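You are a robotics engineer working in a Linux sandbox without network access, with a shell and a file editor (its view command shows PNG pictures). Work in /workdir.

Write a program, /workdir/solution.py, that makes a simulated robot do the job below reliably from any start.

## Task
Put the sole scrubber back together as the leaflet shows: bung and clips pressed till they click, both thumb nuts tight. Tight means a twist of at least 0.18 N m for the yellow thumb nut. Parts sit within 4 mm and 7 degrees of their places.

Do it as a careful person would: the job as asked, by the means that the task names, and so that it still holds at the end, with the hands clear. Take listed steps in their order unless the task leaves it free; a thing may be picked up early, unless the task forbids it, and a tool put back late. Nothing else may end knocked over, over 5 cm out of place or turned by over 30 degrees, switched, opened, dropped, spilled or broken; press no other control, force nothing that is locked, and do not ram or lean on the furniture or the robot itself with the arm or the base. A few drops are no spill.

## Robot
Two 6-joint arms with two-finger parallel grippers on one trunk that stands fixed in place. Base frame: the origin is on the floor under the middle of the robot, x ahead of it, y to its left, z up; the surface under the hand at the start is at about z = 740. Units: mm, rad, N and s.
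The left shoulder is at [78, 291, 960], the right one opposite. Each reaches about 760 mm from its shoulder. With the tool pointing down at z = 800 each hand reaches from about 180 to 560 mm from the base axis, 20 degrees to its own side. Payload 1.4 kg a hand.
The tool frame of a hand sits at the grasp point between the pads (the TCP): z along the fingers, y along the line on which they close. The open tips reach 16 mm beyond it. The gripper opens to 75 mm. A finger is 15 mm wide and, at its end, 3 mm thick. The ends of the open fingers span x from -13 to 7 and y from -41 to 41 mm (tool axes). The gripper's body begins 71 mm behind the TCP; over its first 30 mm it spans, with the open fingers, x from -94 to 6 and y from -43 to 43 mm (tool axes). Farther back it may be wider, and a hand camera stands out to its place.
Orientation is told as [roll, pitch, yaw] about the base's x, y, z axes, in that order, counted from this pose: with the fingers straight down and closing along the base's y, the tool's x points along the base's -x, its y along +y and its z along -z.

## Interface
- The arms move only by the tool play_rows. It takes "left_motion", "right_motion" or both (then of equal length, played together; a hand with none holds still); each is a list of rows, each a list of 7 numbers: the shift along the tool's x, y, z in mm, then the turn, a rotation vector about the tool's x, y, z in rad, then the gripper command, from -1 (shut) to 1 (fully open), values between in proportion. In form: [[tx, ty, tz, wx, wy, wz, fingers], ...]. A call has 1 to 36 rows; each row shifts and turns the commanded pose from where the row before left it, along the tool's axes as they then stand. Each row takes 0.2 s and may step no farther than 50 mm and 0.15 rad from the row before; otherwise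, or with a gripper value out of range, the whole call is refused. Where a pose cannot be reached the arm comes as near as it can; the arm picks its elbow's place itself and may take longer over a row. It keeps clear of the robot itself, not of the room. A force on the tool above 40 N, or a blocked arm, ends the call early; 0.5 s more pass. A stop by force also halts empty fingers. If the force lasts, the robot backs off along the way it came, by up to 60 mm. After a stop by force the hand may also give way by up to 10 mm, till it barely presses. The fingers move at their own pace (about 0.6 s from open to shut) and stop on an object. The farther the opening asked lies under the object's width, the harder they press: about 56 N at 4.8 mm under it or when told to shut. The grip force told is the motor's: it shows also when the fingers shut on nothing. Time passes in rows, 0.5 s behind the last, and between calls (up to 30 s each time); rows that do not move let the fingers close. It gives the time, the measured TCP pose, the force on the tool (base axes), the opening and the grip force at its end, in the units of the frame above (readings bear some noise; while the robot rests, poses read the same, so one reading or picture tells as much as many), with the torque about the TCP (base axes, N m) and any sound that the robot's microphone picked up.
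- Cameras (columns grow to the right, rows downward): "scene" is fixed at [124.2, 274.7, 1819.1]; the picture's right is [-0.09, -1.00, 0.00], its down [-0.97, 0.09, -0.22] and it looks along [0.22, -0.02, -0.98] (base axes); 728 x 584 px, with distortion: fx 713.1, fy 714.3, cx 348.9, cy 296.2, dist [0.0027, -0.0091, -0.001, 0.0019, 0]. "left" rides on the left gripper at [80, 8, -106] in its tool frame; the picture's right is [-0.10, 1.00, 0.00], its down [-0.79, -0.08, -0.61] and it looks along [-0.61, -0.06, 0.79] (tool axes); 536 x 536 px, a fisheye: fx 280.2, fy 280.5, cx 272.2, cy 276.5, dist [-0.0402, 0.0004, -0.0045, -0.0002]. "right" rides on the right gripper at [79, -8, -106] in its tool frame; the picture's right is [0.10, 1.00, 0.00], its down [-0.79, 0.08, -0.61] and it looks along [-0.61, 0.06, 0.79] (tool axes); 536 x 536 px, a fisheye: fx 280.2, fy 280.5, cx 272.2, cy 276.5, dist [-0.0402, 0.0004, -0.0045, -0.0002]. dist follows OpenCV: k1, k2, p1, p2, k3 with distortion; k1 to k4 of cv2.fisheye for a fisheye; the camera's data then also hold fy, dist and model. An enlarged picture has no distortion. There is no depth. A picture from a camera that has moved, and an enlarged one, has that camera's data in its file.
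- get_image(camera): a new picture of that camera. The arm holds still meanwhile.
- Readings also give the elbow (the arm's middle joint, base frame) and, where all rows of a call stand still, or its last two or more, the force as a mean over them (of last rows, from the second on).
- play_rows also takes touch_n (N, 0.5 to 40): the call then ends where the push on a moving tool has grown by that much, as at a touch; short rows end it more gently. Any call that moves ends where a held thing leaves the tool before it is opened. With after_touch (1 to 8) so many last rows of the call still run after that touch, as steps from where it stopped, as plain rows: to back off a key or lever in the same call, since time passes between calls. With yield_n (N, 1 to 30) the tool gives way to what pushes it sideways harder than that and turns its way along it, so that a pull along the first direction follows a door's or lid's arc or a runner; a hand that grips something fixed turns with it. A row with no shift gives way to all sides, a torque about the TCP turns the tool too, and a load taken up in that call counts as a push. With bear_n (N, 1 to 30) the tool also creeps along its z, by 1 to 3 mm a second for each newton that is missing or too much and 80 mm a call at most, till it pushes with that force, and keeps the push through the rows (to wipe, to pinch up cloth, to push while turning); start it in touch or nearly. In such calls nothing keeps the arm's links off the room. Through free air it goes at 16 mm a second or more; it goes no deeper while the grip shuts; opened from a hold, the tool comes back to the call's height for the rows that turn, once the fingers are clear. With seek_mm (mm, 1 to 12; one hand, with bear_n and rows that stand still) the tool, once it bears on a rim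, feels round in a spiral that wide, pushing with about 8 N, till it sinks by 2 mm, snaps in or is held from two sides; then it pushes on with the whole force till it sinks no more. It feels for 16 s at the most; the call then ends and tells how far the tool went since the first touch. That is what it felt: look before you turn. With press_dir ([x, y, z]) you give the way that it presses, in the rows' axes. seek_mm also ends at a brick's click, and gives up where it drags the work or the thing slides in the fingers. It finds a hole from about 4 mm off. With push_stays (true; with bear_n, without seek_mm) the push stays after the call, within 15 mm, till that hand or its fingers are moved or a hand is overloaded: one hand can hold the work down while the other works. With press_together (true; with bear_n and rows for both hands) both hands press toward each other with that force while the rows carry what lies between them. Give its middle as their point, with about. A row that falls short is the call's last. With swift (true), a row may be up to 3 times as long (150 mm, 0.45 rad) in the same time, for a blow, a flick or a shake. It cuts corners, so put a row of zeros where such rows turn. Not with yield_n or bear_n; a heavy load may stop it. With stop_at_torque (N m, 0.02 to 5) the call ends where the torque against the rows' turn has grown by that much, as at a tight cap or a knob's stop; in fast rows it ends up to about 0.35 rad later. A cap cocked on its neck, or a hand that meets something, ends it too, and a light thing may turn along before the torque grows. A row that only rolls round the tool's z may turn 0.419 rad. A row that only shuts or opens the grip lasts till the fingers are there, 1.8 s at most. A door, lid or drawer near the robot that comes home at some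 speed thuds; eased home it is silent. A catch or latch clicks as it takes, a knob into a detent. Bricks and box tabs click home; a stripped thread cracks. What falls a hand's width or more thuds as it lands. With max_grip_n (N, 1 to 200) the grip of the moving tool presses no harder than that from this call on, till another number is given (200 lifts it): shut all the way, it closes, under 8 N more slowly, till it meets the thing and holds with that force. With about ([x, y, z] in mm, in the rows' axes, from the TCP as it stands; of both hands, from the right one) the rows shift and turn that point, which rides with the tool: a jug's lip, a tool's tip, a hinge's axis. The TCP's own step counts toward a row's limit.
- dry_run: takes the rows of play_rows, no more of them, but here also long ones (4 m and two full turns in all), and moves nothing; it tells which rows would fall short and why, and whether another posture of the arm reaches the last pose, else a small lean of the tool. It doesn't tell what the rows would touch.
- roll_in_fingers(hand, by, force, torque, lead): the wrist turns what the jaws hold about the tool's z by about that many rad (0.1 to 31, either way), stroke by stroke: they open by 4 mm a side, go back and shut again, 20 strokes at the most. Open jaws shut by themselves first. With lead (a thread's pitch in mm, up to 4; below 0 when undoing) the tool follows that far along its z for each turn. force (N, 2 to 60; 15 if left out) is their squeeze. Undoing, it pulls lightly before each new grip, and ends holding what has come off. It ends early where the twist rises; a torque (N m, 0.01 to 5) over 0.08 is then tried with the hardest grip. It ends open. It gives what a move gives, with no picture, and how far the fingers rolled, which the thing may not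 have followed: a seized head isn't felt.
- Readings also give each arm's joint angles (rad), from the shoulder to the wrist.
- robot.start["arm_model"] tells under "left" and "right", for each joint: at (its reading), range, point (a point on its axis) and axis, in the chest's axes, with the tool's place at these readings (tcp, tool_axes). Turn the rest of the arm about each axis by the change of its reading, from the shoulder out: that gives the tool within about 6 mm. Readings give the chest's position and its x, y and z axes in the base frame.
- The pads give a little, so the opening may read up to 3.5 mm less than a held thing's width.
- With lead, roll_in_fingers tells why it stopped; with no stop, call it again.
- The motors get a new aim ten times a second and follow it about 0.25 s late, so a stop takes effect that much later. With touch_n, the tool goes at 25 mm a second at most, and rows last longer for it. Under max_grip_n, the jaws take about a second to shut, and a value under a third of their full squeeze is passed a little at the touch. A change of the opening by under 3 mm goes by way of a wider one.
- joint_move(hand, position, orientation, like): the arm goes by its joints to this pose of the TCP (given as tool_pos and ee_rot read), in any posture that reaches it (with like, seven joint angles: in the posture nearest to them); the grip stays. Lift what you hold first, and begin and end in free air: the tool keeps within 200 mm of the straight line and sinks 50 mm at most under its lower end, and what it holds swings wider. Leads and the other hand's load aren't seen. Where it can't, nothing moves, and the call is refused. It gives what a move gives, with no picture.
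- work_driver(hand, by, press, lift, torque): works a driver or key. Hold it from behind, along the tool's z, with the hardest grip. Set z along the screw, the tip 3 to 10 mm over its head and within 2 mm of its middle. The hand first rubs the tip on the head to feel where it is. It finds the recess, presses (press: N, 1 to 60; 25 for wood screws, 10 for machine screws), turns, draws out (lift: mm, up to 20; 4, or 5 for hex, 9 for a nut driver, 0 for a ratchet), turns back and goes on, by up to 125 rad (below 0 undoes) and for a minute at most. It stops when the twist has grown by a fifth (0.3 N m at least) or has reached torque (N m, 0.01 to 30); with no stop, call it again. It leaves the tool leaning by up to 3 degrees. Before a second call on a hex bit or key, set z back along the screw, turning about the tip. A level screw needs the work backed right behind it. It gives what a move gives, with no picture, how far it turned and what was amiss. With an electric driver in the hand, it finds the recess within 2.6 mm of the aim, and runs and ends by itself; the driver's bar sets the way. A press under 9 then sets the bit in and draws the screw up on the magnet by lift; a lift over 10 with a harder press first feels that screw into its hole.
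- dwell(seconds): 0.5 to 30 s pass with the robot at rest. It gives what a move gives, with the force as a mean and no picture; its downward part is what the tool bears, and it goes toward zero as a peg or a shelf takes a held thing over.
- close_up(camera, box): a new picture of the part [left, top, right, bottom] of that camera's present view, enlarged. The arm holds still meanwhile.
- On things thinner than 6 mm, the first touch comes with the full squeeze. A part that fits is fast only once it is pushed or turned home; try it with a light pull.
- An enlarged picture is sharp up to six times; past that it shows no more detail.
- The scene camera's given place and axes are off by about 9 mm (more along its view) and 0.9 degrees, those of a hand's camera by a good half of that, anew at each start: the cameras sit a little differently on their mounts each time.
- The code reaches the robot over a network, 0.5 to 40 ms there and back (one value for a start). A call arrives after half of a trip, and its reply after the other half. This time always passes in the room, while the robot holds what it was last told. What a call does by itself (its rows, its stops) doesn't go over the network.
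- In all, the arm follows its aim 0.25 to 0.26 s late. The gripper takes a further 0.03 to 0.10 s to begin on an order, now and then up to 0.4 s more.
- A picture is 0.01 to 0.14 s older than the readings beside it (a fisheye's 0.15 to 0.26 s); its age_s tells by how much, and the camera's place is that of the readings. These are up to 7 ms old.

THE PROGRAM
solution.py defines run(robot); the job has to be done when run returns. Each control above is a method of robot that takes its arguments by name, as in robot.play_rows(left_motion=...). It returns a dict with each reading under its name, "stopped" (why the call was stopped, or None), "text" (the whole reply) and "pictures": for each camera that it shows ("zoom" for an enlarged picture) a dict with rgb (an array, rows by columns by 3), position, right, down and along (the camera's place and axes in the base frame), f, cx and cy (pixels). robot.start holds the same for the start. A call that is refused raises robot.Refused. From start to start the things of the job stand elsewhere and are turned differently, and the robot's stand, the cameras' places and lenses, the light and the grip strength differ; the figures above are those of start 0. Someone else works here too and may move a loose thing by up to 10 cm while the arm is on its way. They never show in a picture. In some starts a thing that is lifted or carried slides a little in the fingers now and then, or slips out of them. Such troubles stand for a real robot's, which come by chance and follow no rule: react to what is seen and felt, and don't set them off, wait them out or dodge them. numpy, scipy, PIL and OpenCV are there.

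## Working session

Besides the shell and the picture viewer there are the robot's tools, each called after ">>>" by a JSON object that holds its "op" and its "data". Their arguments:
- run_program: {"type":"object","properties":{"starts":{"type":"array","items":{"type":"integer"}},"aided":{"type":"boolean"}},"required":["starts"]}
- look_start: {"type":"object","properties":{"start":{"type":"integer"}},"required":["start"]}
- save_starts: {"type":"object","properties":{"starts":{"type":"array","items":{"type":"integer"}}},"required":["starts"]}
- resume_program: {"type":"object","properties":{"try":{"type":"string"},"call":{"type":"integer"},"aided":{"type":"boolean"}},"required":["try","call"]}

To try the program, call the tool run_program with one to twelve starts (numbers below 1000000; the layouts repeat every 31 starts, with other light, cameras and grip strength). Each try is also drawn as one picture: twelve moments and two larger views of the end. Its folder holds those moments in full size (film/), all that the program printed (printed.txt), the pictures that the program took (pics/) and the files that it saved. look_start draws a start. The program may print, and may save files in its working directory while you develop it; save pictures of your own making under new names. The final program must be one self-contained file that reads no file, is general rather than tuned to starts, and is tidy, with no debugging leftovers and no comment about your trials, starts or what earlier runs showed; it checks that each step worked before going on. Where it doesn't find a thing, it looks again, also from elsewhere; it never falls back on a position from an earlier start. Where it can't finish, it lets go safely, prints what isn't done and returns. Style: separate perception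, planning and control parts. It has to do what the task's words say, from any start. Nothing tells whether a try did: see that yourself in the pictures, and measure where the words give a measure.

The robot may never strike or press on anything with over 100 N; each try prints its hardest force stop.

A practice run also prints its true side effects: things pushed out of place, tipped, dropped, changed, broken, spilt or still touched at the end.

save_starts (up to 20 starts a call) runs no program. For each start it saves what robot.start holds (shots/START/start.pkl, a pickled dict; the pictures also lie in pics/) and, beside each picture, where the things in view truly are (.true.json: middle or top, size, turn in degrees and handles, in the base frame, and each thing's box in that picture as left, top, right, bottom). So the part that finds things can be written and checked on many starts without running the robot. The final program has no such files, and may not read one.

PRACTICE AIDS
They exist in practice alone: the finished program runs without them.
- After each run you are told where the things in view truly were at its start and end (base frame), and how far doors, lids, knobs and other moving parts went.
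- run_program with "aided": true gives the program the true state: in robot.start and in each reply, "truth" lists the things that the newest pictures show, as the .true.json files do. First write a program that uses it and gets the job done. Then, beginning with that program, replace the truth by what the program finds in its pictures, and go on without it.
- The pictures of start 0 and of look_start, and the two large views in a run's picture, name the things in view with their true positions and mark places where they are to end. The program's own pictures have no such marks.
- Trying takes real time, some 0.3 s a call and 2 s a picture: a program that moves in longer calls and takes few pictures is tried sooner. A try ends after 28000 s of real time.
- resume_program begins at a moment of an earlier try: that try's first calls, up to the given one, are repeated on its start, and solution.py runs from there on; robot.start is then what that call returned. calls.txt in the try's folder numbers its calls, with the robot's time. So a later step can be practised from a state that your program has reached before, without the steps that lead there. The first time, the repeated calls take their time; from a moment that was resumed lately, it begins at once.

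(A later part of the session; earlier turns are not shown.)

```bash
cd /workdir && cat src/r_control.py src/s_survey.py
```

```text
# =============================================================================
# Control: arms and cameras
# =============================================================================

STIFFNESS = vec(80, 80, 80, 11, 11, 11)
FRICTION = np.radians([0.45, 0.85, 0.6, 0.5, 0.52, 0.45])
BACKLASH = np.radians([0.14, 0.04, 0, 0, 0.07, 0.05])
STICKING = np.radians([0.06, 0.15, 0.15, 0.05, 0.05, 0.1])
ROWS_PER_CALL = 36
NO_LOAD = np.zeros(6)


class Stopped(Exception):
    """The robot ended an arm's move early."""

    def __init__(self, arm, why):
        super().__init__(why)
        self.arm = arm


class Arm:
    """One soft arm. Its commands lead the joints by what friction and any wanted push take."""

    def __init__(self, robot, hand, calibration, both):
        self.robot, self.hand, self.calibration, self.both = robot, hand, calibration, both
        self.kinematics = calibration.arms[hand]
        self.joints = self.kinematics.joints_of(read_pose(robot.start, hand))
        self.anchor(read_pose(robot.start, hand))
        self.friction = FRICTION
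        self.opening = self.asked = robot.start[hand + "_opening"]
        self.sounds, self.twist = [], 0.0

    def anchor(self, command):
        """Drops the present aim, and takes note of the pose that the robot is now commanded to."""
        self.command, self.aim, self.sense = command, self.joints, np.zeros(6)
        self.bend = self.kinematics.joints_of(command) - self.joints

    @property
    def tool(self):
        return self.calibration.tool(self.hand, self.joints)

    def joints_for(self, tools):
        return self.calibration.solve(self.hand, tools)[0]

    def slopes(self, joints, point):
        """How a point of the tool (mm) and the tool's turn (rad) change with each joint."""
        tool = self.calibration.tool(self.hand, joints)
        others = [self.calibration.tool(self.hand, joints + step) for step in np.eye(6) * 1e-4]
        return np.array([[*(other(point) - tool(point)), *rotvec_of(other.R @ tool.R.T)] for other in others]).T / 1e-4

    def bend_for(self, point, force):
        """How far the command must lead the joints for a point of the tool to exert a force."""
        return self.slopes(self.joints, point)[:3].T @ force / 1000 / STIFFNESS

    def row_to(self, joints):
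        """The rows that bring the command to some joint angles."""
        start, goal = self.command, self.kinematics.tool_at(np.clip(joints, *(self.kinematics.limits + (0.004, -0.004)).T))
        distance, angle = start.gap(goal)
        count = max(math.ceil(distance / 49), math.ceil(angle / 0.147), 1)
        rows = []
        for share in np.arange(1, count + 1) / count:
            pose = start.toward(goal, share)
            step, self.command = self.command.inv() @ pose, pose
            rows.append([*map(float, step.p), *map(float, rotvec_of(step.R)), self.fingers()])
        return rows

    def fingers(self):
        return float(np.clip(2 * self.asked / WIDE_OPEN - 1, -1, 1))

    def still(self, count):
        return [[0.0] * 6 + [self.fingers()]] * count

    def rows_along(self, path, bend=NO_LOAD):
        """The rows that take the joints through a path, while the bend changes evenly to a new one."""
        rows = []
        for joints, share in zip(path, np.arange(1, len(path) + 1) / len(path)):
            self.sense = np.clip(self.sense + (joints - self.aim) / 0.0004, -1, 1)
            self.aim = joints
            rows += self.row_to(joints + self.sense * self.friction + self.bend + share * (bend - self.bend))
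        self.bend = bend
        return rows

    def play(self, rows, **options):
        """Plays some rows as far as the robot can follow them, and raises Stopped unless that is to their end."""
        for first in range(0, len(rows), ROWS_PER_CALL):
            wanted = rows[first:first + ROWS_PER_CALL]
            count = self.rows_in_reach(wanted)
            reply = self.robot.play_rows(**{self.hand + "_motion": wanted[:count] or self.still(1)}, **options)
            self.take_in(reply)
            if reply["stopped"]:
                for arm in self.both.values():
                    arm.anchor(read_pose(reply, arm.hand))
                raise Stopped(self, reply["stopped"])
            if count < len(wanted):
                for row in rows[first + count:][::-1]:
                    self.command = self.command @ Pose(turn(row[3:6]), row[:3]).inv()
                self.anchor(self.command)
                raise Stopped(self, "a pose was out of reach")

    def rows_in_reach(self, rows):
        if not np.any(np.array(rows)[:, :6]):
            return len(rows)
        short = re.search(r"fall short: row (\d+)", self.robot.dry_run(**{self.hand + "_motion": rows})["text"])
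        return int(short[1]) - 1 if short else len(rows)

    def take_in(self, reply):
        read = self.kinematics.joints_of(read_pose(reply, self.hand))
        before, self.joints = self.joints, np.clip(self.joints, read - BACKLASH, read + BACKLASH)
        self.calibration.moved(self.hand, np.abs(self.joints - before))
        self.opening = reply[self.hand + "_opening"]
        self.twist = reply[self.hand + "_moment"][2]
        self.sounds += re.findall(r"[a-z]+", str(reply.get("heard") or ""))
        self.reply = reply  #DEV

    def latched(self):
        """Whether a catch was heard to take, and not to let go since."""
        return [sound for sound in self.sounds if sound in ("snap", "pop")][-1:] == ["snap"]

    def swing(self, way, pace=40.0):
        """Goes through free air by way of some joint angles, at up to `pace` mm a row."""
        way = np.array([self.aim, *way])
        marks = np.cumsum([0, *map(joint_gap, way, way[1:])])
        ramp = np.arange(1, 200)
        count = next(n for n in ramp if np.minimum(np.minimum(ramp[:n], ramp[:n][::-1]) / 3, 1).sum() * pace >= marks[-1])
        steps = np.minimum(np.minimum(ramp[:count], ramp[:count][::-1]) / 3, 1)
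        along = np.cumsum(steps) / steps.sum() * marks[-1]
        self.go_freely(np.stack([np.interp(along, marks, column) for column in way.T], 1))

    def glide(self, tools, pace=10.0):
        """Goes through free air along straight lines between tool poses."""
        self.go_freely(self.line(tools, pace))

    def line(self, tools, pace):
        """Joint angles along straight lines from the present aim through some tool poses."""
        poses = [self.calibration.tool(self.hand, self.aim)]
        for tool in tools:
            start = poses[-1]
            distance, angle = start.gap(tool)
            count = max(math.ceil((distance + 150 * angle) / pace), 1)
            poses += [start.toward(tool, share) for share in np.arange(1, count + 1) / count]
        return self.joints_for(poses[1:])

    def go_freely(self, path, wait=0):
        """Follows a path without touching anything, and learns of the joints' friction and the command's drift."""
        driven = np.abs(path[-1] - self.aim) > 1e-4
        self.play(self.still(wait) + self.rows_along(path) + self.still(1))
        short = np.clip(self.aim - self.joints, -0.025, 0.025) * driven * (np.abs(self.sense) > 0.5)
        self.friction = np.clip(self.friction + 0.2 * short * self.sense, 0.4 * FRICTION, 1.8 * FRICTION)
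        self.command = self.kinematics.tool_at(self.kinematics.joints_of(self.command) - 0.38 * short)

    def settle(self, tool, point, within, tries=5, radius=50):
        """Brings a point of the tool, with all in a radius, to a pose; leaves sticky joints alone where it can."""
        weights = vec(1, 1, 0.4, 50, 50, radius)
        for _ in range(tries):
            now = self.tool
            miss = np.concatenate([tool(point) - now(point), rotvec_of(tool.R @ now.R.T)]) * weights
            if np.linalg.norm(miss) < within:
                return
            slopes = self.slopes(self.joints, point) * weights[:, None]
            free = np.abs(np.linalg.lstsq(slopes, miss, rcond=1e-3)[0]) > STICKING
            free[3:5] = True
            step = np.zeros(6)
            step[free] = np.linalg.lstsq(slopes[:, free], miss, rcond=1e-3)[0]
            self.aim = self.joints
            self.sense[~free] = 0
            self.go_freely([self.joints + step])

    def feel_along(self, tools, pace):
        """Aims along straight lines between tool poses, and gives way to whatever it meets."""
        self.play(self.rows_along(self.line(tools, pace)) + self.still(1))

    def push(self, tools, point, force):
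        """Aims along straight lines between tool poses while building up a force at a point of the tool."""
        path = self.line(tools, 5)
        bend = self.bend_for(point, force)
        count = math.ceil(joint_gap(bend, self.bend) / 12)
        path = np.vstack([path, np.repeat(path[-1:], max(count - len(path), 0), axis=0)])
        self.play(self.rows_along(path, bend) + self.still(1))

    def relax(self, bend=NO_LOAD):
        """Takes the strain out of the arm where it stands, all but some bend."""
        self.anchor(self.command)
        self.play(self.rows_along([self.joints] * math.ceil(joint_gap(self.bend, bend) / 15 + 0.01), bend) + self.still(1))

    def wind(self, path, force, torque):
        """Shuts the fingers lightly and follows a path; tells whether it got to the end without meeting a torque."""
        self.asked = 0
        try:
            self.play(self.still(1) + self.rows_along(path) + self.still(1), max_grip_n=force, stop_at_torque=torque)
        except Stopped as stop:
            if not re.search("torque|left the tool", str(stop)):
                raise
            return False
        return True

    def grip(self, opening, force=200):
        self.asked = opening
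        self.play(self.still(2), max_grip_n=force)


class Eyes:
    """Takes the cameras' pictures."""

    def __init__(self, robot, calibration):
        self.robot, self.calibration = robot, calibration

    def capture(self, arm, picture=None):
        picture = picture or self.robot.get_image(camera=arm.hand)["pictures"][arm.hand]
        return Capture(arm.hand, arm.joints, arm.opening, picture, white_of(picture["rgb"]))

    def close_up(self, capture, points, margin):
        """An enlarged part of a capture that shows some points."""
        view = self.calibration.shot(capture).view
        pixels = view.project(points)
        half = np.clip(np.ptp(pixels, axis=0).max() / 2 + margin, view.size[0] / 12, view.size[0] / 2)
        middle = np.clip((pixels.min(axis=0) + pixels.max(axis=0)) / 2, half, np.subtract(view.size, half))
        box = [float(value) for value in (*(middle - half), *(middle + half))]
        picture = self.robot.close_up(camera=capture.hand, box=box)["pictures"]["zoom"]
        zoom = View(picture)
        probes = grid(*(np.arange(8, size - 8, 8) for size in zoom.size))
        wide = view.pixels_of(zoom.rays_of(probes))
        ratio = [sample(zoom.rgb[..., k], probes).mean() / sample(view.rgb[..., k], wide).mean() for k in range(3)]
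        return Capture(capture.hand, capture.joints, capture.opening, picture, capture.white * np.float32(ratio))

    def overview(self, picture=None):
        picture = picture or self.robot.get_image(camera="scene")["pictures"]["scene"]
        view = View(picture)
        view.pose = self.calibration.stand() @ view.pose
        return Shot(view, white_of(view.rgb), [(TRUNK, self.calibration.stand())])


# =============================================================================
# Control: moving about and looking round
# =============================================================================

SIGHTS = ((0, 0, -20), (-270, -40, TABLE), (270, -30, TABLE), (110, 150, TABLE), (0, -160, TABLE))
LOOKS_PER_SEARCH = 12


class Unfinished(Exception):
    """The job can't be carried on."""


class Station:
    """The robot at its table: its arms and eyes, and what it has learnt through them."""

    def __init__(self, robot):
        self.robot = robot
        self.calibration = Calibration(robot.start)
        self.world = World()
        self.eyes = Eyes(robot, self.calibration)
        self.arms = {}
        self.arms.update({hand: Arm(robot, hand, self.calibration, self.arms) for hand in HANDS})
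        self.parked = set()
        self.busy = self.held = self.goal = self.last_seen = None

    def planner(self, without=None):
        return Planner(self.calibration, self.world, without)

    @contextlib.contextmanager
    def guarded(self):
        """Ends a block where the robot stops, and gets the hand clear."""
        try:
            yield
        except Stopped as stop:
            self.world.in_vain.append(stop.arm.tool)
            with contextlib.suppress(Stopped):
                self.recover(stop.arm)

    def recover(self, arm):
        """Lifts a hand after a stop, and notes it if its part has slipped out."""
        note("RECOVER", arm.hand, arm.opening, arm.tool.p)  #DEV
        if self.held:
            arm.grip(0)
        if self.held and arm.opening < 0.5 * self.held.width:
            self.last_seen, self.held = arm.tool(self.held.grip.p), None
        if not self.held:
            arm.grip(min(arm.opening + 2 * RELEASE_GAP, WIDE_OPEN))
        arm.glide([arm.tool.shifted(UP * np.clip(STUD_TOP + 30 - arm.tool.p[2], 0, 40))])

    def travel(self, arm, tool, load=None, opening=None):
        """Takes a hand to a pose by a clear way, once the other one is out of it."""
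        arm.asked = arm.asked if opening is None else opening
        for other in self.arms.values():
            if other is not arm:
                self.park(other)
        self.parked.discard(arm.hand)
        self.busy = arm
        self.swing_to(arm, tool, load)

    def swing_to(self, arm, tool, load=None):
        way, room = self.planner().route(arm.hand, arm.aim, arm.joints_for([tool])[0], arm.asked, load)
        note("route", arm.hand, len(way), round(room, 2))  #DEV
        arm.swing(way[1:])

    def park(self, arm):
        if arm.hand not in self.parked:
            self.swing_to(arm, self.planner().parking(arm.hand))
            self.parked.add(arm.hand)

    def look(self, arm, screens=()):
        """A new capture, after the calibration has learnt from it."""
        capture = self.eyes.capture(arm)
        self.sight_scrubber(capture, screens)
        return capture

    def zoom(self, capture, points):
        return self.calibration.shot(self.eyes.close_up(capture, points, 20))

    def sight_scrubber(self, capture, screens=()):
        shot = self.calibration.shot(capture).behind([*self.world.assembled(), *screens])
        fit = fit_scrubber(shot, self.calibration.doubt(capture))
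        used = fit.share > 0.6 and fit.amount > (15 if fit.share > 0.8 else 40) and self.calibration.observe(capture, fit)
        show_scrubber(self, capture, shot, fit, used)  #DEV
        return used

    def overview(self):
        """The scene camera's shot, set right by the scrubber where it shows that."""
        shot = self.eyes.overview()
        fit = fit_scrubber(shot.behind(self.world.assembled()), 0.025, 0.01)
        note("overview", round(fit.share, 2), round(fit.amount), fit.pose.twist)  #DEV
        if fit.share > 0.5:
            shot.view.pose = fit.pose.inv() @ shot.view.pose
        return shot

    def locate_scrubber(self):
        """Finds the scrubber roughly, turning the arms aside for another look if need be. Gives the hands' captures."""
        captures = [self.eyes.capture(arm, self.robot.start["pictures"][hand]) for hand, arm in self.arms.items()]
        shots = [self.eyes.overview(self.robot.start["pictures"]["scene"]), *map(self.calibration.shot, captures)]
        for bearing in (0.3, -0.3, 0.8, None):
            pose, score = max(map(find_scrubber, shots), key=score_of)
            note("scrubber", pose.p, round(math.degrees(pose.yaw)), round(score, 2))  #DEV
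            if score > 0.68:
                self.calibration.set_scrubber(pose)
                return captures
            if bearing is None:
                raise Unfinished("the scrubber was not found")
            for arm in self.arms.values():
                foot, yaw = arm.kinematics.foot, bearing * np.sign(arm.kinematics.foot[1])
                tool = tool_pose((*(foot + turn_z(yaw)[:, 0] * 290)[:2], 1050), yaw, 0.3)
                arm.swing([arm.kinematics.joints_of(tool)])
                captures.append(self.eyes.capture(arm))
            shots = [self.eyes.overview(), *map(self.calibration.shot, captures[-2:])]

    def survey(self):
        """Looks over the table with both hands, sets the calibration right and notes all things."""
        captures = self.locate_scrubber()
        planner = self.planner()
        for hand, arm in self.arms.items():
            for tool in filter(None, (planner.lookout(hand, vec(*sight))[1] for sight in SIGHTS)):
                with self.guarded():
                    self.travel(arm, tool)
                    captures.append(self.eyes.capture(arm))
            with self.guarded():
                self.park(arm)
            captures.append(self.eyes.capture(arm))
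            fingers = fit_fingers(self.calibration, [capture for capture in captures if capture.hand == hand])
            note("fingers", hand, round(fingers.share, 2), fingers.pose.twist)  #DEV
            if fingers.share > 0.6:
                self.calibration.set_camera(hand, fingers)
        unused = [capture for capture in sorted(captures, key=self.off_centre) if not self.sight_scrubber(capture)]
        if len(unused) == len(captures):
            raise Unfinished("the scrubber was not seen clearly")
        shots = [self.overview(), *map(self.calibration.shot, captures)]
        self.world.take_stock(shots)
        show_world(self, shots)  #DEV

    def look_from_above(self, sights, earlier=(), thing=None):
        """Takes a hand, rather the busy one, to where it looks down on some points of a thing; tells whether it did."""
        planner = self.planner(thing)
        options = {arm: planner.lookout(arm.hand, sights.mean(axis=0), sights, earlier) for arm in self.arms.values()}
        arm = min(options, key=lambda arm: options[arm][0] + 0.5 * (arm is not self.busy))
        if options[arm][1]:
            self.travel(arm, options[arm][1], opening=WIDE_OPEN)
        return options[arm][1] is not None

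    def search_for(self, kind, thorough):
        """Looks for things of a kind, where they are likeliest first, until none is lacking or else everywhere."""
        world, earlier = self.world, []
        places = world.places()
        chance = self.planner().chance_of_finding(places, self.last_seen)
        for count in range(LOOKS_PER_SEARCH):
            if count == 2 and (thorough or world.lacks(kind)):
                for arm in self.arms.values():
                    self.park(arm)
                world.take_in([self.overview().behind(world.screens())], kind)
            if not thorough and not world.lacks(kind):
                return
            target = places.reshape(-1, 3)[np.argmax(chance * ndimage.gaussian_filter(chance, 2.5) ** 2)]
            around = np.linalg.norm(places - target, axis=-1) < 65
            sights = places[around & (chance > 0.3 * chance[around].max())] + 4 * UP
            chance[around] *= 0.4
            note("search", kind.name, target, len(sights))  #DEV
            if self.look_from_above(sights, earlier):
                shot = self.calibration.shot(self.look(self.busy)).behind(world.screens())
                earlier.append(shot.eye)
                world.take_in([shot], kind)
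                chance *= 1 - 0.85 * shows_well(shot.behind(world.bodies()), places)
                show_world(self, [shot], [kind])  #DEV

    def off_centre(self, capture):
        """The angle between the scrubber and the clearest part of a capture's view."""
        camera, tool = (get(capture.hand, capture.joints) for get in (self.calibration.camera, self.calibration.tool))
        return math.acos(-unit(camera.p) @ tool.R @ CLEAR_SIGHT)
```

>>> {"op": "run_program", "data": {"starts": [125,130,131,135,137,139,141,144,146,149,150,134], "aided": true}}

```text
start 125: the program ran to its end; ended at 1131 s after 828 calls; force stops 1, the hardest at 40 N; side effects: none; picture: runs/020_start125/film.png
truly, at the start (base frame, mm): steel sieve middle [239.0, 344.0, 748.0], turned -10.0 degrees; blue roller brush middle [424.0, 326.0, 771.0], turned 91.0 degrees; green soap bottle middle [453.0, -247.0, 782.0], turned -76.0 degrees; black side brush middle [511.0, -8.0, 767.0], turned -133.0 degrees; black side brush middle [321.0, -264.0, 767.0], turned -139.0 degrees; red drain bung middle [342.0, 315.0, 760.0], turned -90.0 degrees; orange axle clip middle [238.0, -181.0, 753.0], turned -123.0 degrees; yellow thumb nut middle [226.0, 22.0, 748.0], turned -1.0 degrees; orange axle clip middle [389.0, -170.0, 753.0], turned 25.0 degrees; yellow thumb nut middle [241.0, -123.0, 748.0], turned 60.0 degrees; wooden draining board middle [390.0, 315.0, 748.0], turned -90.0 degrees; leaflet middle [557.0, 281.0, 883.0], turned -88.0 degrees; red instep strap middle [425.0, 605.0, 772.0], turned 0.0 degrees; left cork footbed middle [285.0, 612.0, 747.0], turned 0.0 degrees
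truly, at the end (base frame, mm): steel sieve middle [330.0, 41.0, 786.0], turned -90.0 degrees; blue roller brush middle [331.0, 40.0, 820.0], turned -90.0 degrees; green soap bottle middle [318.0, -74.0, 854.0], turned -29.0 degrees; black side brush middle [420.0, 125.0, 843.0], turned -147.0 degrees; black side brush middle [419.0, -45.0, 843.0], turned -99.0 degrees; orange axle clip middle [331.0, -26.0, 826.0], turned -89.0 degrees; yellow thumb nut middle [420.0, 125.0, 879.0], turned -44.0 degrees; orange axle clip middle [331.0, 106.0, 826.0], turned 90.0 degrees; yellow thumb nut middle [420.0, -45.0, 879.0], turned 31.0 degrees; left cork footbed middle [285.0, 612.0, 747.0], turned 0.0 degrees; red instep strap middle [425.0, 605.0, 772.0], turned 0.0 degrees; wooden draining board middle [390.0, 315.0, 748.0], turned -90.0 degrees

start 130: the program ran to its end; ended at 1210 s after 963 calls; force stops 1, the hardest at 40 N; side effects: none; picture: runs/020_start130/film.png
truly, at the start (base frame, mm): steel sieve middle [320.0, 543.0, 748.0], turned -69.0 degrees; blue roller brush middle [535.0, 550.0, 771.0], turned -90.0 degrees; green soap bottle middle [298.0, -49.0, 782.0], turned -144.0 degrees; black side brush middle [403.0, 72.0, 767.0], turned 86.0 degrees; black side brush middle [600.0, 160.0, 767.0], turned 55.0 degrees; red drain bung middle [454.0, 550.0, 760.0], turned -90.0 degrees; orange axle clip middle [301.0, 354.0, 753.0], turned -119.0 degrees; yellow thumb nut middle [273.0, 207.0, 748.0], turned -113.0 degrees; orange axle clip middle [363.0, 179.0, 753.0], turned -177.0 degrees; yellow thumb nut middle [580.0, 244.0, 748.0], turned 99.0 degrees; wooden draining board middle [502.0, 550.0, 748.0], turned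 -90.0 degrees
truly, at the end (base frame, mm): steel sieve middle [430.0, 291.0, 786.0], turned -90.0 degrees; blue roller brush middle [431.0, 289.0, 820.0], turned 90.0 degrees; green soap bottle middle [417.0, 177.0, 854.0], turned -99.0 degrees; black side brush middle [520.0, 205.0, 843.0], turned 104.0 degrees; black side brush middle [520.0, 375.0, 843.0], turned 122.0 degrees; orange axle clip middle [431.0, 224.0, 826.0], turned 90.0 degrees; yellow thumb nut middle [520.0, 205.0, 879.0], turned -85.0 degrees; orange axle clip middle [431.0, 356.0, 826.0], turned -90.0 degrees; yellow thumb nut middle [520.0, 375.0, 879.0], turned 128.0 degrees; wooden draining board middle [501.0, 549.0, 748.0], turned -90.0 degrees

start 131: the program ran to its end; ended at 1183 s after 876 calls; force stops 0; side effects: none; picture: runs/020_start131/film.png
truly, at the start (base frame, mm): steel sieve middle [401.0, 456.0, 748.0], turned 176.0 degrees; blue roller brush middle [583.0, 427.0, 771.0], turned -95.0 degrees; green soap bottle middle [494.0, -142.0, 782.0], turned -122.0 degrees; black side brush middle [657.0, 147.0, 767.0], turned 107.0 degrees; black side brush middle [542.0, -67.0, 767.0], turned 3.0 degrees; red drain bung middle [502.0, 434.0, 760.0], turned -95.0 degrees; orange axle clip middle [334.0, 117.0, 753.0], turned 71.0 degrees; yellow thumb nut middle [467.0, -82.0, 748.0], turned 29.0 degrees; orange axle clip middle [368.0, -28.0, 753.0], turned -93.0 degrees; yellow thumb nut middle [508.0, 19.0, 749.0], turned -16.0 degrees; left cork footbed middle [435.0, 762.0, 747.0], turned 0.0 degrees; wooden draining board middle [550.0, 430.0, 748.0], turned -95.0 degrees
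truly, at the end (base frame, mm): steel sieve middle [480.0, 191.0, 786.0], turned 90.0 degrees; blue roller brush middle [481.0, 189.0, 820.0], turned 90.0 degrees; green soap bottle middle [468.0, 76.0, 854.0], turned -92.0 degrees; black side brush middle [570.0, 105.0, 843.0], turned 69.0 degrees; black side brush middle [570.0, 275.0, 843.0], turned 33.0 degrees; orange axle clip middle [481.0, 256.0, 826.0], turned -90.0 degrees; yellow thumb nut middle [570.0, 275.0, 879.0], turned 38.0 degrees; orange axle clip middle [481.0, 124.0, 826.0], turned -90.0 degrees; yellow thumb nut middle [570.0, 105.0, 879.0], turned -41.0 degrees

start 135: the program ran to its end; ended at 713 s after 831 calls; force stops 6, the hardest at 58 N; side effects: none; picture: runs/020_start135/film.png
truly, at the start (base frame, mm): steel sieve middle [337.0, 250.0, 748.0], turned 90.0 degrees; blue roller brush middle [514.0, 286.0, 771.0], turned -98.0 degrees; green soap bottle middle [382.0, -181.0, 782.0], turned 176.0 degrees; black side brush middle [591.0, -133.0, 767.0], turned 85.0 degrees; black side brush middle [533.0, -249.0, 767.0], turned -126.0 degrees; red drain bung middle [434.0, 297.0, 760.0], turned -98.0 degrees; orange axle clip middle [325.0, 9.0, 753.0], turned -90.0 degrees; yellow thumb nut middle [410.0, -295.0, 748.0], turned -137.0 degrees; orange axle clip middle [594.0, 30.0, 753.0], turned -71.0 degrees; yellow thumb nut middle [312.0, -85.0, 748.0], turned -162.0 degrees; wooden draining board middle [482.0, 290.0, 748.0], turned -98.0 degrees
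truly, at the end (base frame, mm): steel sieve middle [337.0, 250.0, 748.0], turned 90.0 degrees; blue roller brush middle [514.0, 286.0, 772.0], turned -98.0 degrees; green soap bottle middle [382.0, -181.0, 782.0], turned 176.0 degrees; black side brush middle [591.0, -133.0, 767.0], turned 85.0 degrees; black side brush middle [533.0, -249.0, 767.0], turned -126.0 degrees; red drain bung middle [417.0, -388.0, 751.0], turned -1.0 degrees; orange axle clip middle [325.0, 9.0, 753.0], turned -90.0 degrees; yellow thumb nut middle [410.0, -295.0, 748.0], turned -137.0 degrees; orange axle clip middle [594.0, 30.0, 753.0], turned -71.0 degrees; yellow thumb nut middle [312.0, -85.0, 748.0], turned -162.0 degrees; left cork footbed middle [385.0, 562.0, 747.0], turned 0.0 degrees; right sandal sole middle [430.0, 675.0, 748.0], turned 0.0 degrees; red instep strap middle [525.0, 555.0, 772.0], turned 0.0 degrees
Stopped early: the drain bung would not go into its place. Not done: drain bung, sieve, roller brush, axle clip, axle clip, side brush, side brush, thumb nut, thumb nut, soap bottle.

start 137: the program ran to its end; ended at 2615 s after 1390 calls; force stops 0; side effects: none; picture: runs/020_start137/film.png
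truly, at the start (base frame, mm): steel sieve middle [271.0, 287.0, 748.0], turned 99.0 degrees; blue roller brush middle [375.0, 630.0, 771.0], turned -83.0 degrees; green soap bottle middle [491.0, 21.0, 782.0], turned -115.0 degrees; black side brush middle [355.0, -17.0, 767.0], turned -175.0 degrees; black side brush middle [317.0, 175.0, 767.0], turned -103.0 degrees; red drain bung middle [294.0, 620.0, 760.0], turned -83.0 degrees; orange axle clip middle [261.0, 483.0, 753.0], turned -168.0 degrees; yellow thumb nut middle [493.0, 101.0, 748.0], turned -18.0 degrees; orange axle clip middle [546.0, 262.0, 748.0], turned -17.0 degrees; yellow thumb nut middle [271.0, 71.0, 748.0], turned 134.0 degrees; wooden draining board middle [342.0, 626.0, 748.0], turned -83.0 degrees
truly, at the end (base frame, mm): steel sieve middle [380.0, 339.0, 786.0], turned 90.0 degrees; blue roller brush middle [381.0, 341.0, 820.0], turned -90.0 degrees; green soap bottle middle [367.0, 227.0, 854.0], turned -99.0 degrees; black side brush middle [470.0, 425.0, 843.0], turned -113.0 degrees; black side brush middle [469.0, 255.0, 843.0], turned -142.0 degrees; orange axle clip middle [381.0, 406.0, 826.0], turned -90.0 degrees; yellow thumb nut middle [470.0, 255.0, 879.0], turned -102.0 degrees; orange axle clip middle [381.0, 274.0, 826.0], turned -90.0 degrees; yellow thumb nut middle [470.0, 425.0, 879.0], turned -164.0 degrees; wooden draining board middle [342.0, 626.0, 748.0], turned -83.0 degrees
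solution.py:2771: RuntimeWarning: divide by zero encountered in scalar divide
  P = np.vstack([s.outline(eye, 3 / shot.scale(pose(solids[0].middle)))[0] for s in solids])

start 139: the program ran to its end; ended at 1276 s after 812 calls; force stops 0; side effects: none; picture: runs/020_start139/film.png
truly, at the start (base frame, mm): steel sieve middle [439.0, -88.0, 748.0], turned -141.0 degrees; blue roller brush middle [569.0, -184.0, 764.0], turned 133.0 degrees; green soap bottle middle [259.0, -392.0, 782.0], turned 9.0 degrees; black side brush middle [230.0, -565.0, 767.0], turned -111.0 degrees; black side brush middle [495.0, -439.0, 767.0], turned 30.0 degrees; red drain bung middle [625.0, -80.0, 760.0], turned -135.0 degrees; orange axle clip middle [293.0, -201.0, 753.0], turned 29.0 degrees; yellow thumb nut middle [364.0, -545.0, 748.0], turned -38.0 degrees; orange axle clip middle [173.0, -483.0, 753.0], turned -9.0 degrees; yellow thumb nut middle [191.0, -342.0, 748.0], turned -104.0 degrees
truly, at the end (base frame, mm): steel sieve middle [402.0, -276.0, 786.0], turned -135.0 degrees; blue roller brush middle [403.0, -276.0, 820.0], turned -135.0 degrees; green soap bottle middle [314.0, -347.0, 854.0], turned -51.0 degrees; black side brush middle [527.0, -279.0, 843.0], turned -72.0 degrees; black side brush middle [406.0, -400.0, 843.0], turned 88.0 degrees; orange axle clip middle [450.0, -230.0, 826.0], turned 45.0 degrees; yellow thumb nut middle [527.0, -279.0, 879.0], turned -14.0 degrees; orange axle clip middle [357.0, -323.0, 826.0], turned 46.0 degrees; yellow thumb nut middle [407.0, -399.0, 879.0], turned -136.0 degrees
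solution.py:2771: RuntimeWarning: divide by zero encountered in scalar divide
  P = np.vstack([s.outline(eye, 3 / shot.scale(pose(solids[0].middle)))[0] for s in solids])

start 141: the program ran to its end; ended at 704 s after 712 calls; force stops 19, the hardest at 57 N; side effects: none; picture: runs/020_start141/film.png
truly, at the start (base frame, mm): steel sieve middle [558.0, 156.0, 748.0], turned 45.0 degrees; blue roller brush middle [740.0, 85.0, 771.0], turned -130.0 degrees; green soap bottle middle [357.0, -149.0, 782.0], turned -94.0 degrees; black side brush middle [442.0, -417.0, 767.0], turned 110.0 degrees; black side brush middle [383.0, -285.0, 767.0], turned -131.0 degrees; red drain bung middle [678.0, 138.0, 760.0], turned -130.0 degrees; orange axle clip middle [704.0, 249.0, 753.0], turned 27.0 degrees; yellow thumb nut middle [256.0, -214.0, 748.0], turned 57.0 degrees; orange axle clip middle [470.0, -210.0, 753.0], turned 72.0 degrees; yellow thumb nut middle [510.0, 72.0, 748.0], turned 142.0 degrees
truly, at the end (base frame, mm): steel sieve middle [508.0, -29.0, 786.0], turned 45.0 degrees; blue roller brush middle [510.0, -28.0, 820.0], turned 45.0 degrees; green soap bottle middle [357.0, -149.0, 782.0], turned -94.0 degrees; black side brush middle [442.0, -417.0, 767.0], turned 110.0 degrees; black side brush middle [383.0, -285.0, 767.0], turned -131.0 degrees; orange axle clip middle [693.0, 259.0, 753.0], turned 22.0 degrees; yellow thumb nut middle [256.0, -214.0, 748.0], turned 57.0 degrees; orange axle clip middle [463.0, -76.0, 826.0], turned 45.0 degrees; yellow thumb nut middle [510.0, 72.0, 748.0], turned 142.0 degrees
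solution.py:2771: RuntimeWarning: divide by zero encountered in scalar divide
  P = np.vstack([s.outline(eye, 3 / shot.scale(pose(solids[0].middle)))[0] for s in solids])
Stopped early: the axle clip would not go into its place. Not done: axle clip, side brush, side brush, thumb nut, thumb nut, soap bottle.

start 144: the program ran to its end; ended at 1092 s after 584 calls; force stops 0; side effects: none; picture: runs/020_start144/film.png
truly, at the start (base frame, mm): steel sieve middle [212.0, 436.0, 748.0], turned 132.0 degrees; blue roller brush middle [403.0, 446.0, 771.0], turned -83.0 degrees; green soap bottle middle [386.0, -203.0, 782.0], turned -17.0 degrees; black side brush middle [543.0, 69.0, 767.0], turned 165.0 degrees; black side brush middle [429.0, -80.0, 767.0], turned 49.0 degrees; red drain bung middle [323.0, 437.0, 760.0], turned -83.0 degrees; orange axle clip middle [182.0, 7.0, 753.0], turned -158.0 degrees; yellow thumb nut middle [553.0, -65.0, 748.0], turned -79.0 degrees; orange axle clip middle [185.0, 226.0, 753.0], turned 177.0 degrees; yellow thumb nut middle [275.0, -52.0, 748.0], turned -143.0 degrees; wooden draining board middle [371.0, 442.0, 748.0], turned -83.0 degrees; leaflet middle [557.0, 409.0, 883.0], turned -91.0 degrees
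truly, at the end (base frame, mm): steel sieve middle [330.0, 140.0, 786.0], turned 90.0 degrees; blue roller brush middle [331.0, 140.0, 820.0], turned 90.0 degrees; green soap bottle middle [386.0, -203.0, 782.0], turned -17.0 degrees; black side brush middle [543.0, 69.0, 767.0], turned 165.0 degrees; black side brush middle [429.0, -80.0, 767.0], turned 49.0 degrees; orange axle clip middle [331.0, 74.0, 826.0], turned 90.0 degrees; yellow thumb nut middle [553.0, -65.0, 748.0], turned -79.0 degrees; orange axle clip middle [358.0, -123.0, 748.0], turned -150.0 degrees; yellow thumb nut middle [275.0, -52.0, 748.0], turned -143.0 degrees; wooden draining board middle [371.0, 442.0, 748.0], turned -83.0 degrees; left cork footbed middle [285.0, 712.0, 747.0], turned 0.0 degrees; red instep strap middle [425.0, 705.0, 772.0], turned 0.0 degrees; leaflet middle [557.0, 409.0, 883.0], turned -91.0 degrees; right sandal sole middle [330.0, 825.0, 748.0], turned 0.0 degrees
solution.py:2771: RuntimeWarning: divide by zero encountered in scalar divide
  P = np.vstack([s.outline(eye, 3 / shot.scale(pose(solids[0].middle)))[0] for s in solids])
Stopped early: the axle clip would not go into its place. Not done: axle clip, side brush, side brush, thumb nut, thumb nut, soap bottle.

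start 146: the program ran to its end; ended at 503 s after 522 calls; force stops 0; side effects: none; picture: runs/020_start146/film.png
truly, at the start (base frame, mm): steel sieve middle [649.0, 246.0, 748.0], turned -17.0 degrees; blue roller brush middle [697.0, 27.0, 771.0], turned -136.0 degrees; green soap bottle middle [315.0, -438.0, 782.0], turned -162.0 degrees; black side brush middle [569.0, -260.0, 767.0], turned -2.0 degrees; black side brush middle [356.0, -60.0, 767.0], turned -33.0 degrees; red drain bung middle [641.0, 87.0, 760.0], turned -135.0 degrees; orange axle clip middle [483.0, 88.0, 753.0], turned -117.0 degrees; yellow thumb nut middle [407.0, -387.0, 748.0], turned -163.0 degrees; orange axle clip middle [487.0, -306.0, 753.0], turned 107.0 degrees; yellow thumb nut middle [339.0, -312.0, 748.0], turned 120.0 degrees
truly, at the end (base frame, mm): steel sieve middle [649.0, 246.0, 748.0], turned -17.0 degrees; blue roller brush middle [695.0, 29.0, 771.0], turned -136.0 degrees; green soap bottle middle [315.0, -438.0, 782.0], turned -162.0 degrees; black side brush middle [569.0, -260.0, 767.0], turned -2.0 degrees; black side brush middle [356.0, -60.0, 767.0], turned -33.0 degrees; red drain bung middle [399.0, 36.0, 751.0], turned 134.0 degrees; orange axle clip middle [483.0, 88.0, 753.0], turned -117.0 degrees; yellow thumb nut middle [407.0, -387.0, 748.0], turned -163.0 degrees; orange axle clip middle [487.0, -306.0, 753.0], turned 107.0 degrees; yellow thumb nut middle [339.0, -312.0, 748.0], turned 120.0 degrees
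Stopped early: the drain bung would not go into its place. Not done: drain bung, sieve, roller brush, axle clip, axle clip, side brush, side brush, thumb nut, thumb nut, soap bottle.

start 149: the program ran to its end; ended at 992 s after 662 calls; force stops 0; side effects: none; picture: runs/020_start149/film.png
truly, at the start (base frame, mm): steel sieve middle [374.0, 382.0, 748.0], turned -177.0 degrees; blue roller brush middle [570.0, 326.0, 771.0], turned -89.0 degrees; green soap bottle middle [496.0, -165.0, 782.0], turned -103.0 degrees; black side brush middle [358.0, -148.0, 767.0], turned -146.0 degrees; black side brush middle [509.0, -313.0, 767.0], turned 130.0 degrees; red drain bung middle [489.0, 325.0, 760.0], turned -89.0 degrees; orange axle clip middle [352.0, 77.0, 753.0], turned -142.0 degrees; yellow thumb nut middle [679.0, 39.0, 748.0], turned 75.0 degrees; orange axle clip middle [417.0, 169.0, 753.0], turned 166.0 degrees; yellow thumb nut middle [362.0, -26.0, 748.0], turned 116.0 degrees
truly, at the end (base frame, mm): steel sieve middle [480.0, 41.0, 786.0], turned 90.0 degrees; blue roller brush middle [481.0, 39.0, 820.0], turned 90.0 degrees; green soap bottle middle [496.0, -165.0, 782.0], turned -103.0 degrees; black side brush middle [570.0, 125.0, 843.0], turned -95.0 degrees; black side brush middle [570.0, -45.0, 843.0], turned 137.0 degrees; orange axle clip middle [481.0, 106.0, 826.0], turned 89.0 degrees; yellow thumb nut middle [679.0, 56.0, 748.0], turned 60.0 degrees; orange axle clip middle [481.0, -26.0, 826.0], turned 90.0 degrees; yellow thumb nut middle [570.0, 125.0, 879.0], turned 110.0 degrees; left cork footbed middle [435.0, 612.0, 747.0], turned 0.0 degrees
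solution.py:2771: RuntimeWarning: divide by zero encountered in scalar divide
  P = np.vstack([s.outline(eye, 3 / shot.scale(pose(solids[0].middle)))[0] for s in solids])
Stopped early: no thumb nut was found where a hand can take it. Not done: thumb nut, soap bottle.

start 150: the program ran to its end; ended at 591 s after 551 calls; force stops 0; side effects: none; picture: runs/020_start150/film.png
truly, at the start (base frame, mm): steel sieve middle [571.0, -31.0, 748.0], turned 23.0 degrees; blue roller brush middle [690.0, -180.0, 771.0], turned -134.0 degrees; green soap bottle middle [307.0, -623.0, 782.0], turned 99.0 degrees; black side brush middle [415.0, -549.0, 767.0], turned 143.0 degrees; black side brush middle [274.0, -458.0, 767.0], turned -174.0 degrees; red drain bung middle [632.0, -123.0, 760.0], turned -134.0 degrees; orange axle clip middle [432.0, -132.0, 753.0], turned -180.0 degrees; yellow thumb nut middle [246.0, -575.0, 748.0], turned -140.0 degrees; orange axle clip middle [645.0, -288.0, 753.0], turned 123.0 degrees; yellow thumb nut middle [335.0, -306.0, 748.0], turned -173.0 degrees
truly, at the end (base frame, mm): steel sieve middle [438.0, -312.0, 786.0], turned 45.0 degrees; blue roller brush middle [439.0, -311.0, 820.0], turned -135.0 degrees; green soap bottle middle [307.0, -623.0, 782.0], turned 99.0 degrees; black side brush middle [415.0, -549.0, 767.0], turned 143.0 degrees; black side brush middle [274.0, -458.0, 767.0], turned -174.0 degrees; orange axle clip middle [486.0, -265.0, 826.0], turned -135.0 degrees; yellow thumb nut middle [246.0, -575.0, 748.0], turned -140.0 degrees; orange axle clip middle [288.0, -532.0, 753.0], turned 47.0 degrees; yellow thumb nut middle [335.0, -306.0, 748.0], turned -173.0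 degrees
Stopped early: the axle clip would not go into its place. Not done: axle clip, side brush, side brush, thumb nut, thumb nut, soap bottle.

start 134: the program ran to its end; ended at 1101 s after 786 calls; force stops 0; side effects: none; picture: runs/020_start134/film.png
truly, at the start (base frame, mm): steel sieve middle [391.0, 392.0, 748.0], turned 105.0 degrees; blue roller brush middle [575.0, 378.0, 771.0], turned -88.0 degrees; green soap bottle middle [386.0, 71.0, 782.0], turned 75.0 degrees; black side brush middle [663.0, -49.0, 767.0], turned 119.0 degrees; black side brush middle [519.0, -219.0, 767.0], turned 165.0 degrees; red drain bung middle [494.0, 375.0, 760.0], turned -88.0 degrees; orange axle clip middle [386.0, -58.0, 753.0], turned -163.0 degrees; yellow thumb nut middle [455.0, -115.0, 748.0], turned -10.0 degrees; orange axle clip middle [417.0, 292.0, 753.0], turned -7.0 degrees; yellow thumb nut middle [415.0, -170.0, 748.0], turned -36.0 degrees; wooden draining board middle [542.0, 377.0, 748.0], turned -88.0 degrees
truly, at the end (base frame, mm): steel sieve middle [480.0, 91.0, 786.0], turned 90.0 degrees; blue roller brush middle [481.0, 90.0, 820.0], turned -90.0 degrees; green soap bottle middle [467.0, -24.0, 854.0], turned 77.0 degrees; black side brush middle [570.0, 175.0, 843.0], turned 49.0 degrees; black side brush middle [570.0, 4.0, 843.0], turned -173.0 degrees; orange axle clip middle [481.0, 24.0, 826.0], turned 90.0 degrees; yellow thumb nut middle [570.0, 175.0, 879.0], turned -72.0 degrees; orange axle clip middle [481.0, 156.0, 826.0], turned -91.0 degrees; yellow thumb nut middle [570.0, 5.0, 879.0], turned -62.0 degrees; left cork footbed middle [435.0, 662.0, 747.0], turned 0.0 degrees
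```

```bash
cd /workdir; cat ins.sh nw.sh nv.sh; W=260 ./ins.sh 020_start135 020_start146; wc -l runs/020_*/notes.txt
```

```text
#!/bin/bash
# ins.sh RUN : one line per part with its landings
for r in "$@"; do echo "== $r"; grep -a "SHORT\|STROKES\|twist \|PLAN\|entered\|lowered\|pressed\|  done\|STOPPED\|out of reach\|set down\|heard: pop\|Error" runs/$r/notes.txt | python3 -c "
import sys,re
line='';last=''
for l in sys.stdin:
    n=l[1:5].strip(); v=re.findall(r'\[([-\d. ]+)\]',l[12:]); v=[round(float(x),1) for x in v[0].split()] if v else []
    if 'PLAN' in l:
        if last!=n:
            print(line) if line else 0; line=n+' '+l.split('PLAN ')[1].split(' [')[0].split()[-1]+':'
        last=n
    elif 'SHORT' in l: line+=' SHORT'
    elif 'STROKES' in l: line+=' S'+l.split('STROKES ')[1].strip().replace(' ','/')
    elif 'twist ' in l: line+=' T'+l.split('lag ')[1].split()[0]+'/'+l.split('Mz ')[1].split()[0]
    elif 'entered' in l: line+=' E(%g,%g,%g)'%tuple(v)
    elif 'lowered' in l: line+=' L(%g,%g,%g)'%tuple(v)+('*' if 'snap' in l else '')
    elif 'pressed' in l: line+=' P%s:%g'%(l.split('pressed ')[1].split()[0],v[2])+('*' if 'snap' in l else '')
    elif ' done' in l: line+=' done '+l.split('share ')[1][:4]+' '+str([round(float(x),1) for x in re.findall(r'\[([-\d. ]+)\]',l[12:])[1].split()])
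    elif 'STOPPED' in l: line+=' STOP:'+l.split('): ')[1][:14]
    elif 'set down' in l: line+=' setdown'
    elif 'out of reach' in l: line+=' SHORT'
    elif 'pop' in l: line+=' POP'
    else: line+=' '+l.strip()[-60:]
print(line)" | cut -c1-${W:-330}; done
#!/bin/bash
# nw.sh RUN from to : very compact notes
W=400 ./nv.sh $1 $2 $3 | grep -v "believed\|TEXT \['\]\|study\|at part\|SEEK end\|changed by as much" | sed -e 's/ M \[.*short[^]]*\]//' -e 's/^\[ *\([0-9]*\) [0-9]*s\]/\1/' -e 's/Hold(yaw=//' -e 's/, .stopped in row.*//' -e 's/the [a-z]* tool went since the first touch/went/' | awk '!(/TRUE/ && /\[74[09]\.0/)' | cut -c1-${WW:-130}
#!/bin/bash
# nv.sh RUN [from-call] : compact notes
grep -v "route\|  base l\|  base r\|CHECKP\|^left\|^right\|^chest\|^the \|^ *File\|^    [~a-z]\|STOPPED" runs/$1/notes.txt | awk -v f=${2:-27} -v t=${3:-9999} '{ if (match($0,/^\[ *[0-9]+/)) c=substr($0,2,RLENGTH-1)+0; if (c>=f && c<=t) print }' | sed -e 's/; the commanded pose is now the measured one//g' -e 's/ {.*//' -e 's/  */ /g' | cut -c1-${W:-215}
== 020_start135
39 bung: STOP:the held thing
69 bung:
75 bung: setdown
105 bung: E(-0.3,1.1,2.4) P3:2.4 P26:-0.1 P32:-4.7 E(0.1,-1,2.5) P3:2.2 P26:-2.3 P32:-5.8 STOP:the arm was bl E(0.9,-1.1,1.2) P3:1.6 P26:-1.5 P32:-5.7 E(-0.5,-0.7,1.4) P3:1.6 P26:-2.2 P32:-6.2 E(0.3,1,1.5) P3:1.1 P26:-1.3 P32:-5.3 E(-2.2,2.2,1.6) P3:1.2 P26:-1
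432 bung: E(0.1,1.4,1.4) P3:1 P26:-0.6 P32:-6.3 E(-1.1,0.2,1.2) P3:0.9 P26:-2.9 P32:-7.1 STOP:the arm was bl E(1.4,-2,-0.1) P3:0.5 P26:-2.3 P32:-6.3 E(0.4,-0.6,0.2) P3:-0.2 P26:-3.7 P32:-7.9 E(-0.3,-0.3,0.2) P3:-0.1 P26:-3.6 P32:-6.7 E(0.6,0.9,0.1) P3:-0.1 P26
759 bung:
763 bung: STOP:the force on t SHORT STOP:the force on t SHORT STOP:the force on t SHORT STOP:the force on t STOP:the force on t SHORT STOP:the force on t setdown
== 020_start146
41 bung: STOP:the held thing
73 bung:
80 bung: setdown
116 bung: setdown
144 bung: setdown
178 bung: setdown
210 bung: setdown
242 bung: setdown
274 bung: setdown
306 bung: setdown
336 bung: setdown
368 bung: setdown
398 bung: setdown
432 bung: setdown
460 bung: setdown
486 bung: setdown
   419 runs/020_start125/notes.txt
   459 runs/020_start130/notes.txt
   421 runs/020_start131/notes.txt
   408 runs/020_start134/notes.txt
   325 runs/020_start135/notes.txt
  1068 runs/020_start137/notes.txt
   429 runs/020_start139/notes.txt
   350 runs/020_start141/notes.txt
   572 runs/020_start144/notes.txt
   220 runs/020_start146/notes.txt
   379 runs/020_start149/notes.txt
   272 runs/020_start150/notes.txt
  5322 total
```

```bash
cd /workdir && WW=220 ./nw.sh 020_start135 27 135; echo; WW=220 ./nw.sh 020_start146 27 150
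```

```text
38 fingers right 0.99 [ 0. -0. -0. -2.65 -4.9 -1.66]
39 overview 0.98 265 [-0. -0.01 -0.04 30.47 -7.61 -6.99]
39 leaflet [-315. 114. -72.] 0 0.74
39 drain bung [-308. -36.] yaw 0 lean 0 s 0.92;
39 sieve [-260. -134.] yaw 0 lean 0 s 0.89;
39 roller brush [-293. 50.] yaw 175 lean 0 s 0.93;
39 axle clip [ -17. -145.] yaw 0 lean 0 s 0.91; [-39. 125.] yaw 15 lean 0 s 0.83;
39 side brush [236. 61.] yaw 0 lean 0 s 0.88; [123. 119.] yaw 0 lean 0 s 0.80;
39 thumb nut [ 73. -156.] yaw 0 lean 0 s 0.92; [284. -61.] yaw 0 lean 0 s 0.92;
39 soap bottle [172. -90.] yaw 0 lean 0 s 0.83;
39 PLAN drain bung [-308. -35.55 -52. ] cost 0.1 ('left', 15, 42.0) [ 0. -39. -59.]
43 rest drain bung share 0.94 amount 190 [0.62 0.51 1.14] [-1.02 0.09 3.89]
50 gripped 20.3 of 22 [-0.12 -0.71 -0.25] 58.3
58 held drain bung share 0.84 amount 98 [ 0.03 -0.07 -0.01] [-0.46 1.07 0.3 ]
62 TEXT ['stopped in row 1 (left hand): the held thing left the tool']
62 RECOVER left 0.0 [ -1.17 -39.74 -14.96]
66 search drain bung [ 0. -62. -48.] 24
69 drain bung [ 5. -17.] yaw 0 lean 0 s 0.87;
69 PLAN drain bung [ 4.9 -17.1 -41. ] cost 3.3 ('right', 30, 42.0) [ 0. -39. -59.]
75 rest drain bung share 0.73 amount 142 [ 0.01 -0.06 0.43] [-0.64 5.55 -5.18]
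75 PLAN drain bung [ 6.11 -14.36 -46.18] cost 3.6 ('right', 38, 34.0) [380. -42. -72.]
79 rest drain bung share 0.72 amount 74 [-65.29 -72.17 66.28] [ 1.8 -18.51 -16.32]
84 gripped 20.3 of 22 [0.33 1.04 0.48] 59.1
92 held drain bung share 0.39 amount 34 [ 0.01 -0.01 -0. ] [ 0.79 0.32 -0.34]
100 set down off [ 0.04 0.25 -3.91] rot [-0.11 0.02 -0.09] F [-0.1, 0.7, 1.2] []
105 PLAN drain bung [380. -42. -61.] cost 0.1 ('right', 15, 42.0) [ 0. -39. -59.]
109 rest drain bung share 0.78 amount 162 [-0.18 0.65 0.74] [ 1.24 6.04 -7.74]
114 gripped 20.3 of 22 [-0.23 -0.26 -0.58] 58.8
122 held drain bung share 0.42 amount 48 [ 0.01 -0.06 -0.01] [ 0.21 0.66 -0.01]
130 settled off [ 0.57 -0.24 9.87] rot [ 0.05 -0.22 0.03] F [0.8, 0.5, -0.8] []
132 entered off [-0.28 1.12 2.44] rot [ 0.09 0.17 -0.04] F [-0.9, -0.2, 2.9] []
134 pressed 3 off [-0.02 1.13 2.43] rot [ 0.06 0.15 -0.07] F [0.0, -0.1, 0.5] []

40 fingers right 1.0 [-0. -0. 0. -4.36 -4.95 9.43]
41 overview 0.96 271 [-0. -0.01 0. 13.46 -5.95 -4.33]
41 leaflet [-269.99 114.3 -72. ] -3 0.72
41 drain bung [-275. -28.] yaw 0 lean 0 s 0.92;
41 sieve [-392. -134.] yaw 117 lean 0 s 0.74;
41 roller brush [-273. 58.] yaw 0 lean 0 s 0.92;
41 axle clip [-165. -141.] yaw 25 lean 0 s 0.89; [112. 140.] yaw 65 lean 0 s 0.89;
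41 side brush [ 24. 166.] yaw 0 lean 0 s 0.86; [ 31. -124.] yaw 0 lean 0 s 0.83;
41 thumb nut [221. 40.] yaw 0 lean 0 s 0.92; [226. 141.] yaw 0 lean 0 s 0.91;
41 soap bottle [328. 112.] yaw 0 lean 0 s 0.84;
41 PLAN drain bung [-275.22 -27.55 -52. ] cost 1.6 ('left', 45, 42.0) [ -40. -162. -72.]
45 rest drain bung share 0.77 amount 123 [-0.06 0.04 0.34] [-0.23 -1.91 0.93]
54 gripped 20.4 of 22 [ 0.92 -0.48 -0.19] 58.3
62 held drain bung share 0.90 amount 80 [-0.22 0. 0.01] [-0.71 0.02 1.64]
66 TEXT ['stopped in row 2 (left hand): the held thing left the tool']
66 RECOVER left 0.0 [ -39.2 -170.44 -40.72]
70 search drain bung [ -40. -182. -68.] 33
73 drain bung [ -58. -163.] yaw 0 lean 0 s 0.87;
73 PLAN drain bung [ -58.45 -162.78 -61. ] cost 0.2 ('right', 15, 42.0) [ 0. -39. -59.]
80 rest drain bung share 0.94 amount 116 [-123.77 7.42 123.71] [ 9.4 -2.31 10.62]
80 PLAN drain bung [ -58.11 -161.91 -61.39] cost 14.5 ('left', 75, 42.0) [ -59. -162. -60.95]
88 rest drain bung share 0.80 amount 98 [-123.77 7.45 123.7 ] [11.04 -1.06 11.86]
95 gripped 20.3 of 22 [-0.4 1.48 1.2 ] 57.6
103 held drain bung share 0.76 amount 75 [ 0.09 -0.29 -0.72] [ 0.16 -1.02 1.02]
111 set down off [ 0.62 -0.41 0.12] rot [-0.04 -0.19 0.13] F [-0.7, -0.1, 3.6] []
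116 PLAN drain bung [ -70. -162. -60.95] cost 14.5 ('left', 75, 42.0) [ -59. -162. -60.95]
120 rest drain bung share 0.80 amount 97 [-127.06 0.5 127.04] [11.22 -0.24 11.39]
125 gripped 20.3 of 22 [0.18 0.59 1.4 ] 58.1
133 held drain bung share 0.78 amount 76 [-0. -0.05 0.05] [ 0.05 -0.63 1.6 ]
139 set down off [0.77 1.43 0.1 ] rot [ 0.29 0.04 -0.1 ] F [1.3, 0.1, 2.9] []
144 PLAN drain bung [ -70. -162. -60.95] cost 14.5 ('left', 75, 42.0) [ -59. -162. -60.95]
148 rest drain bung share 0.81 amount 99 [ 127.03 0.57 -127.01] [11.43 0.27 11.59]
```

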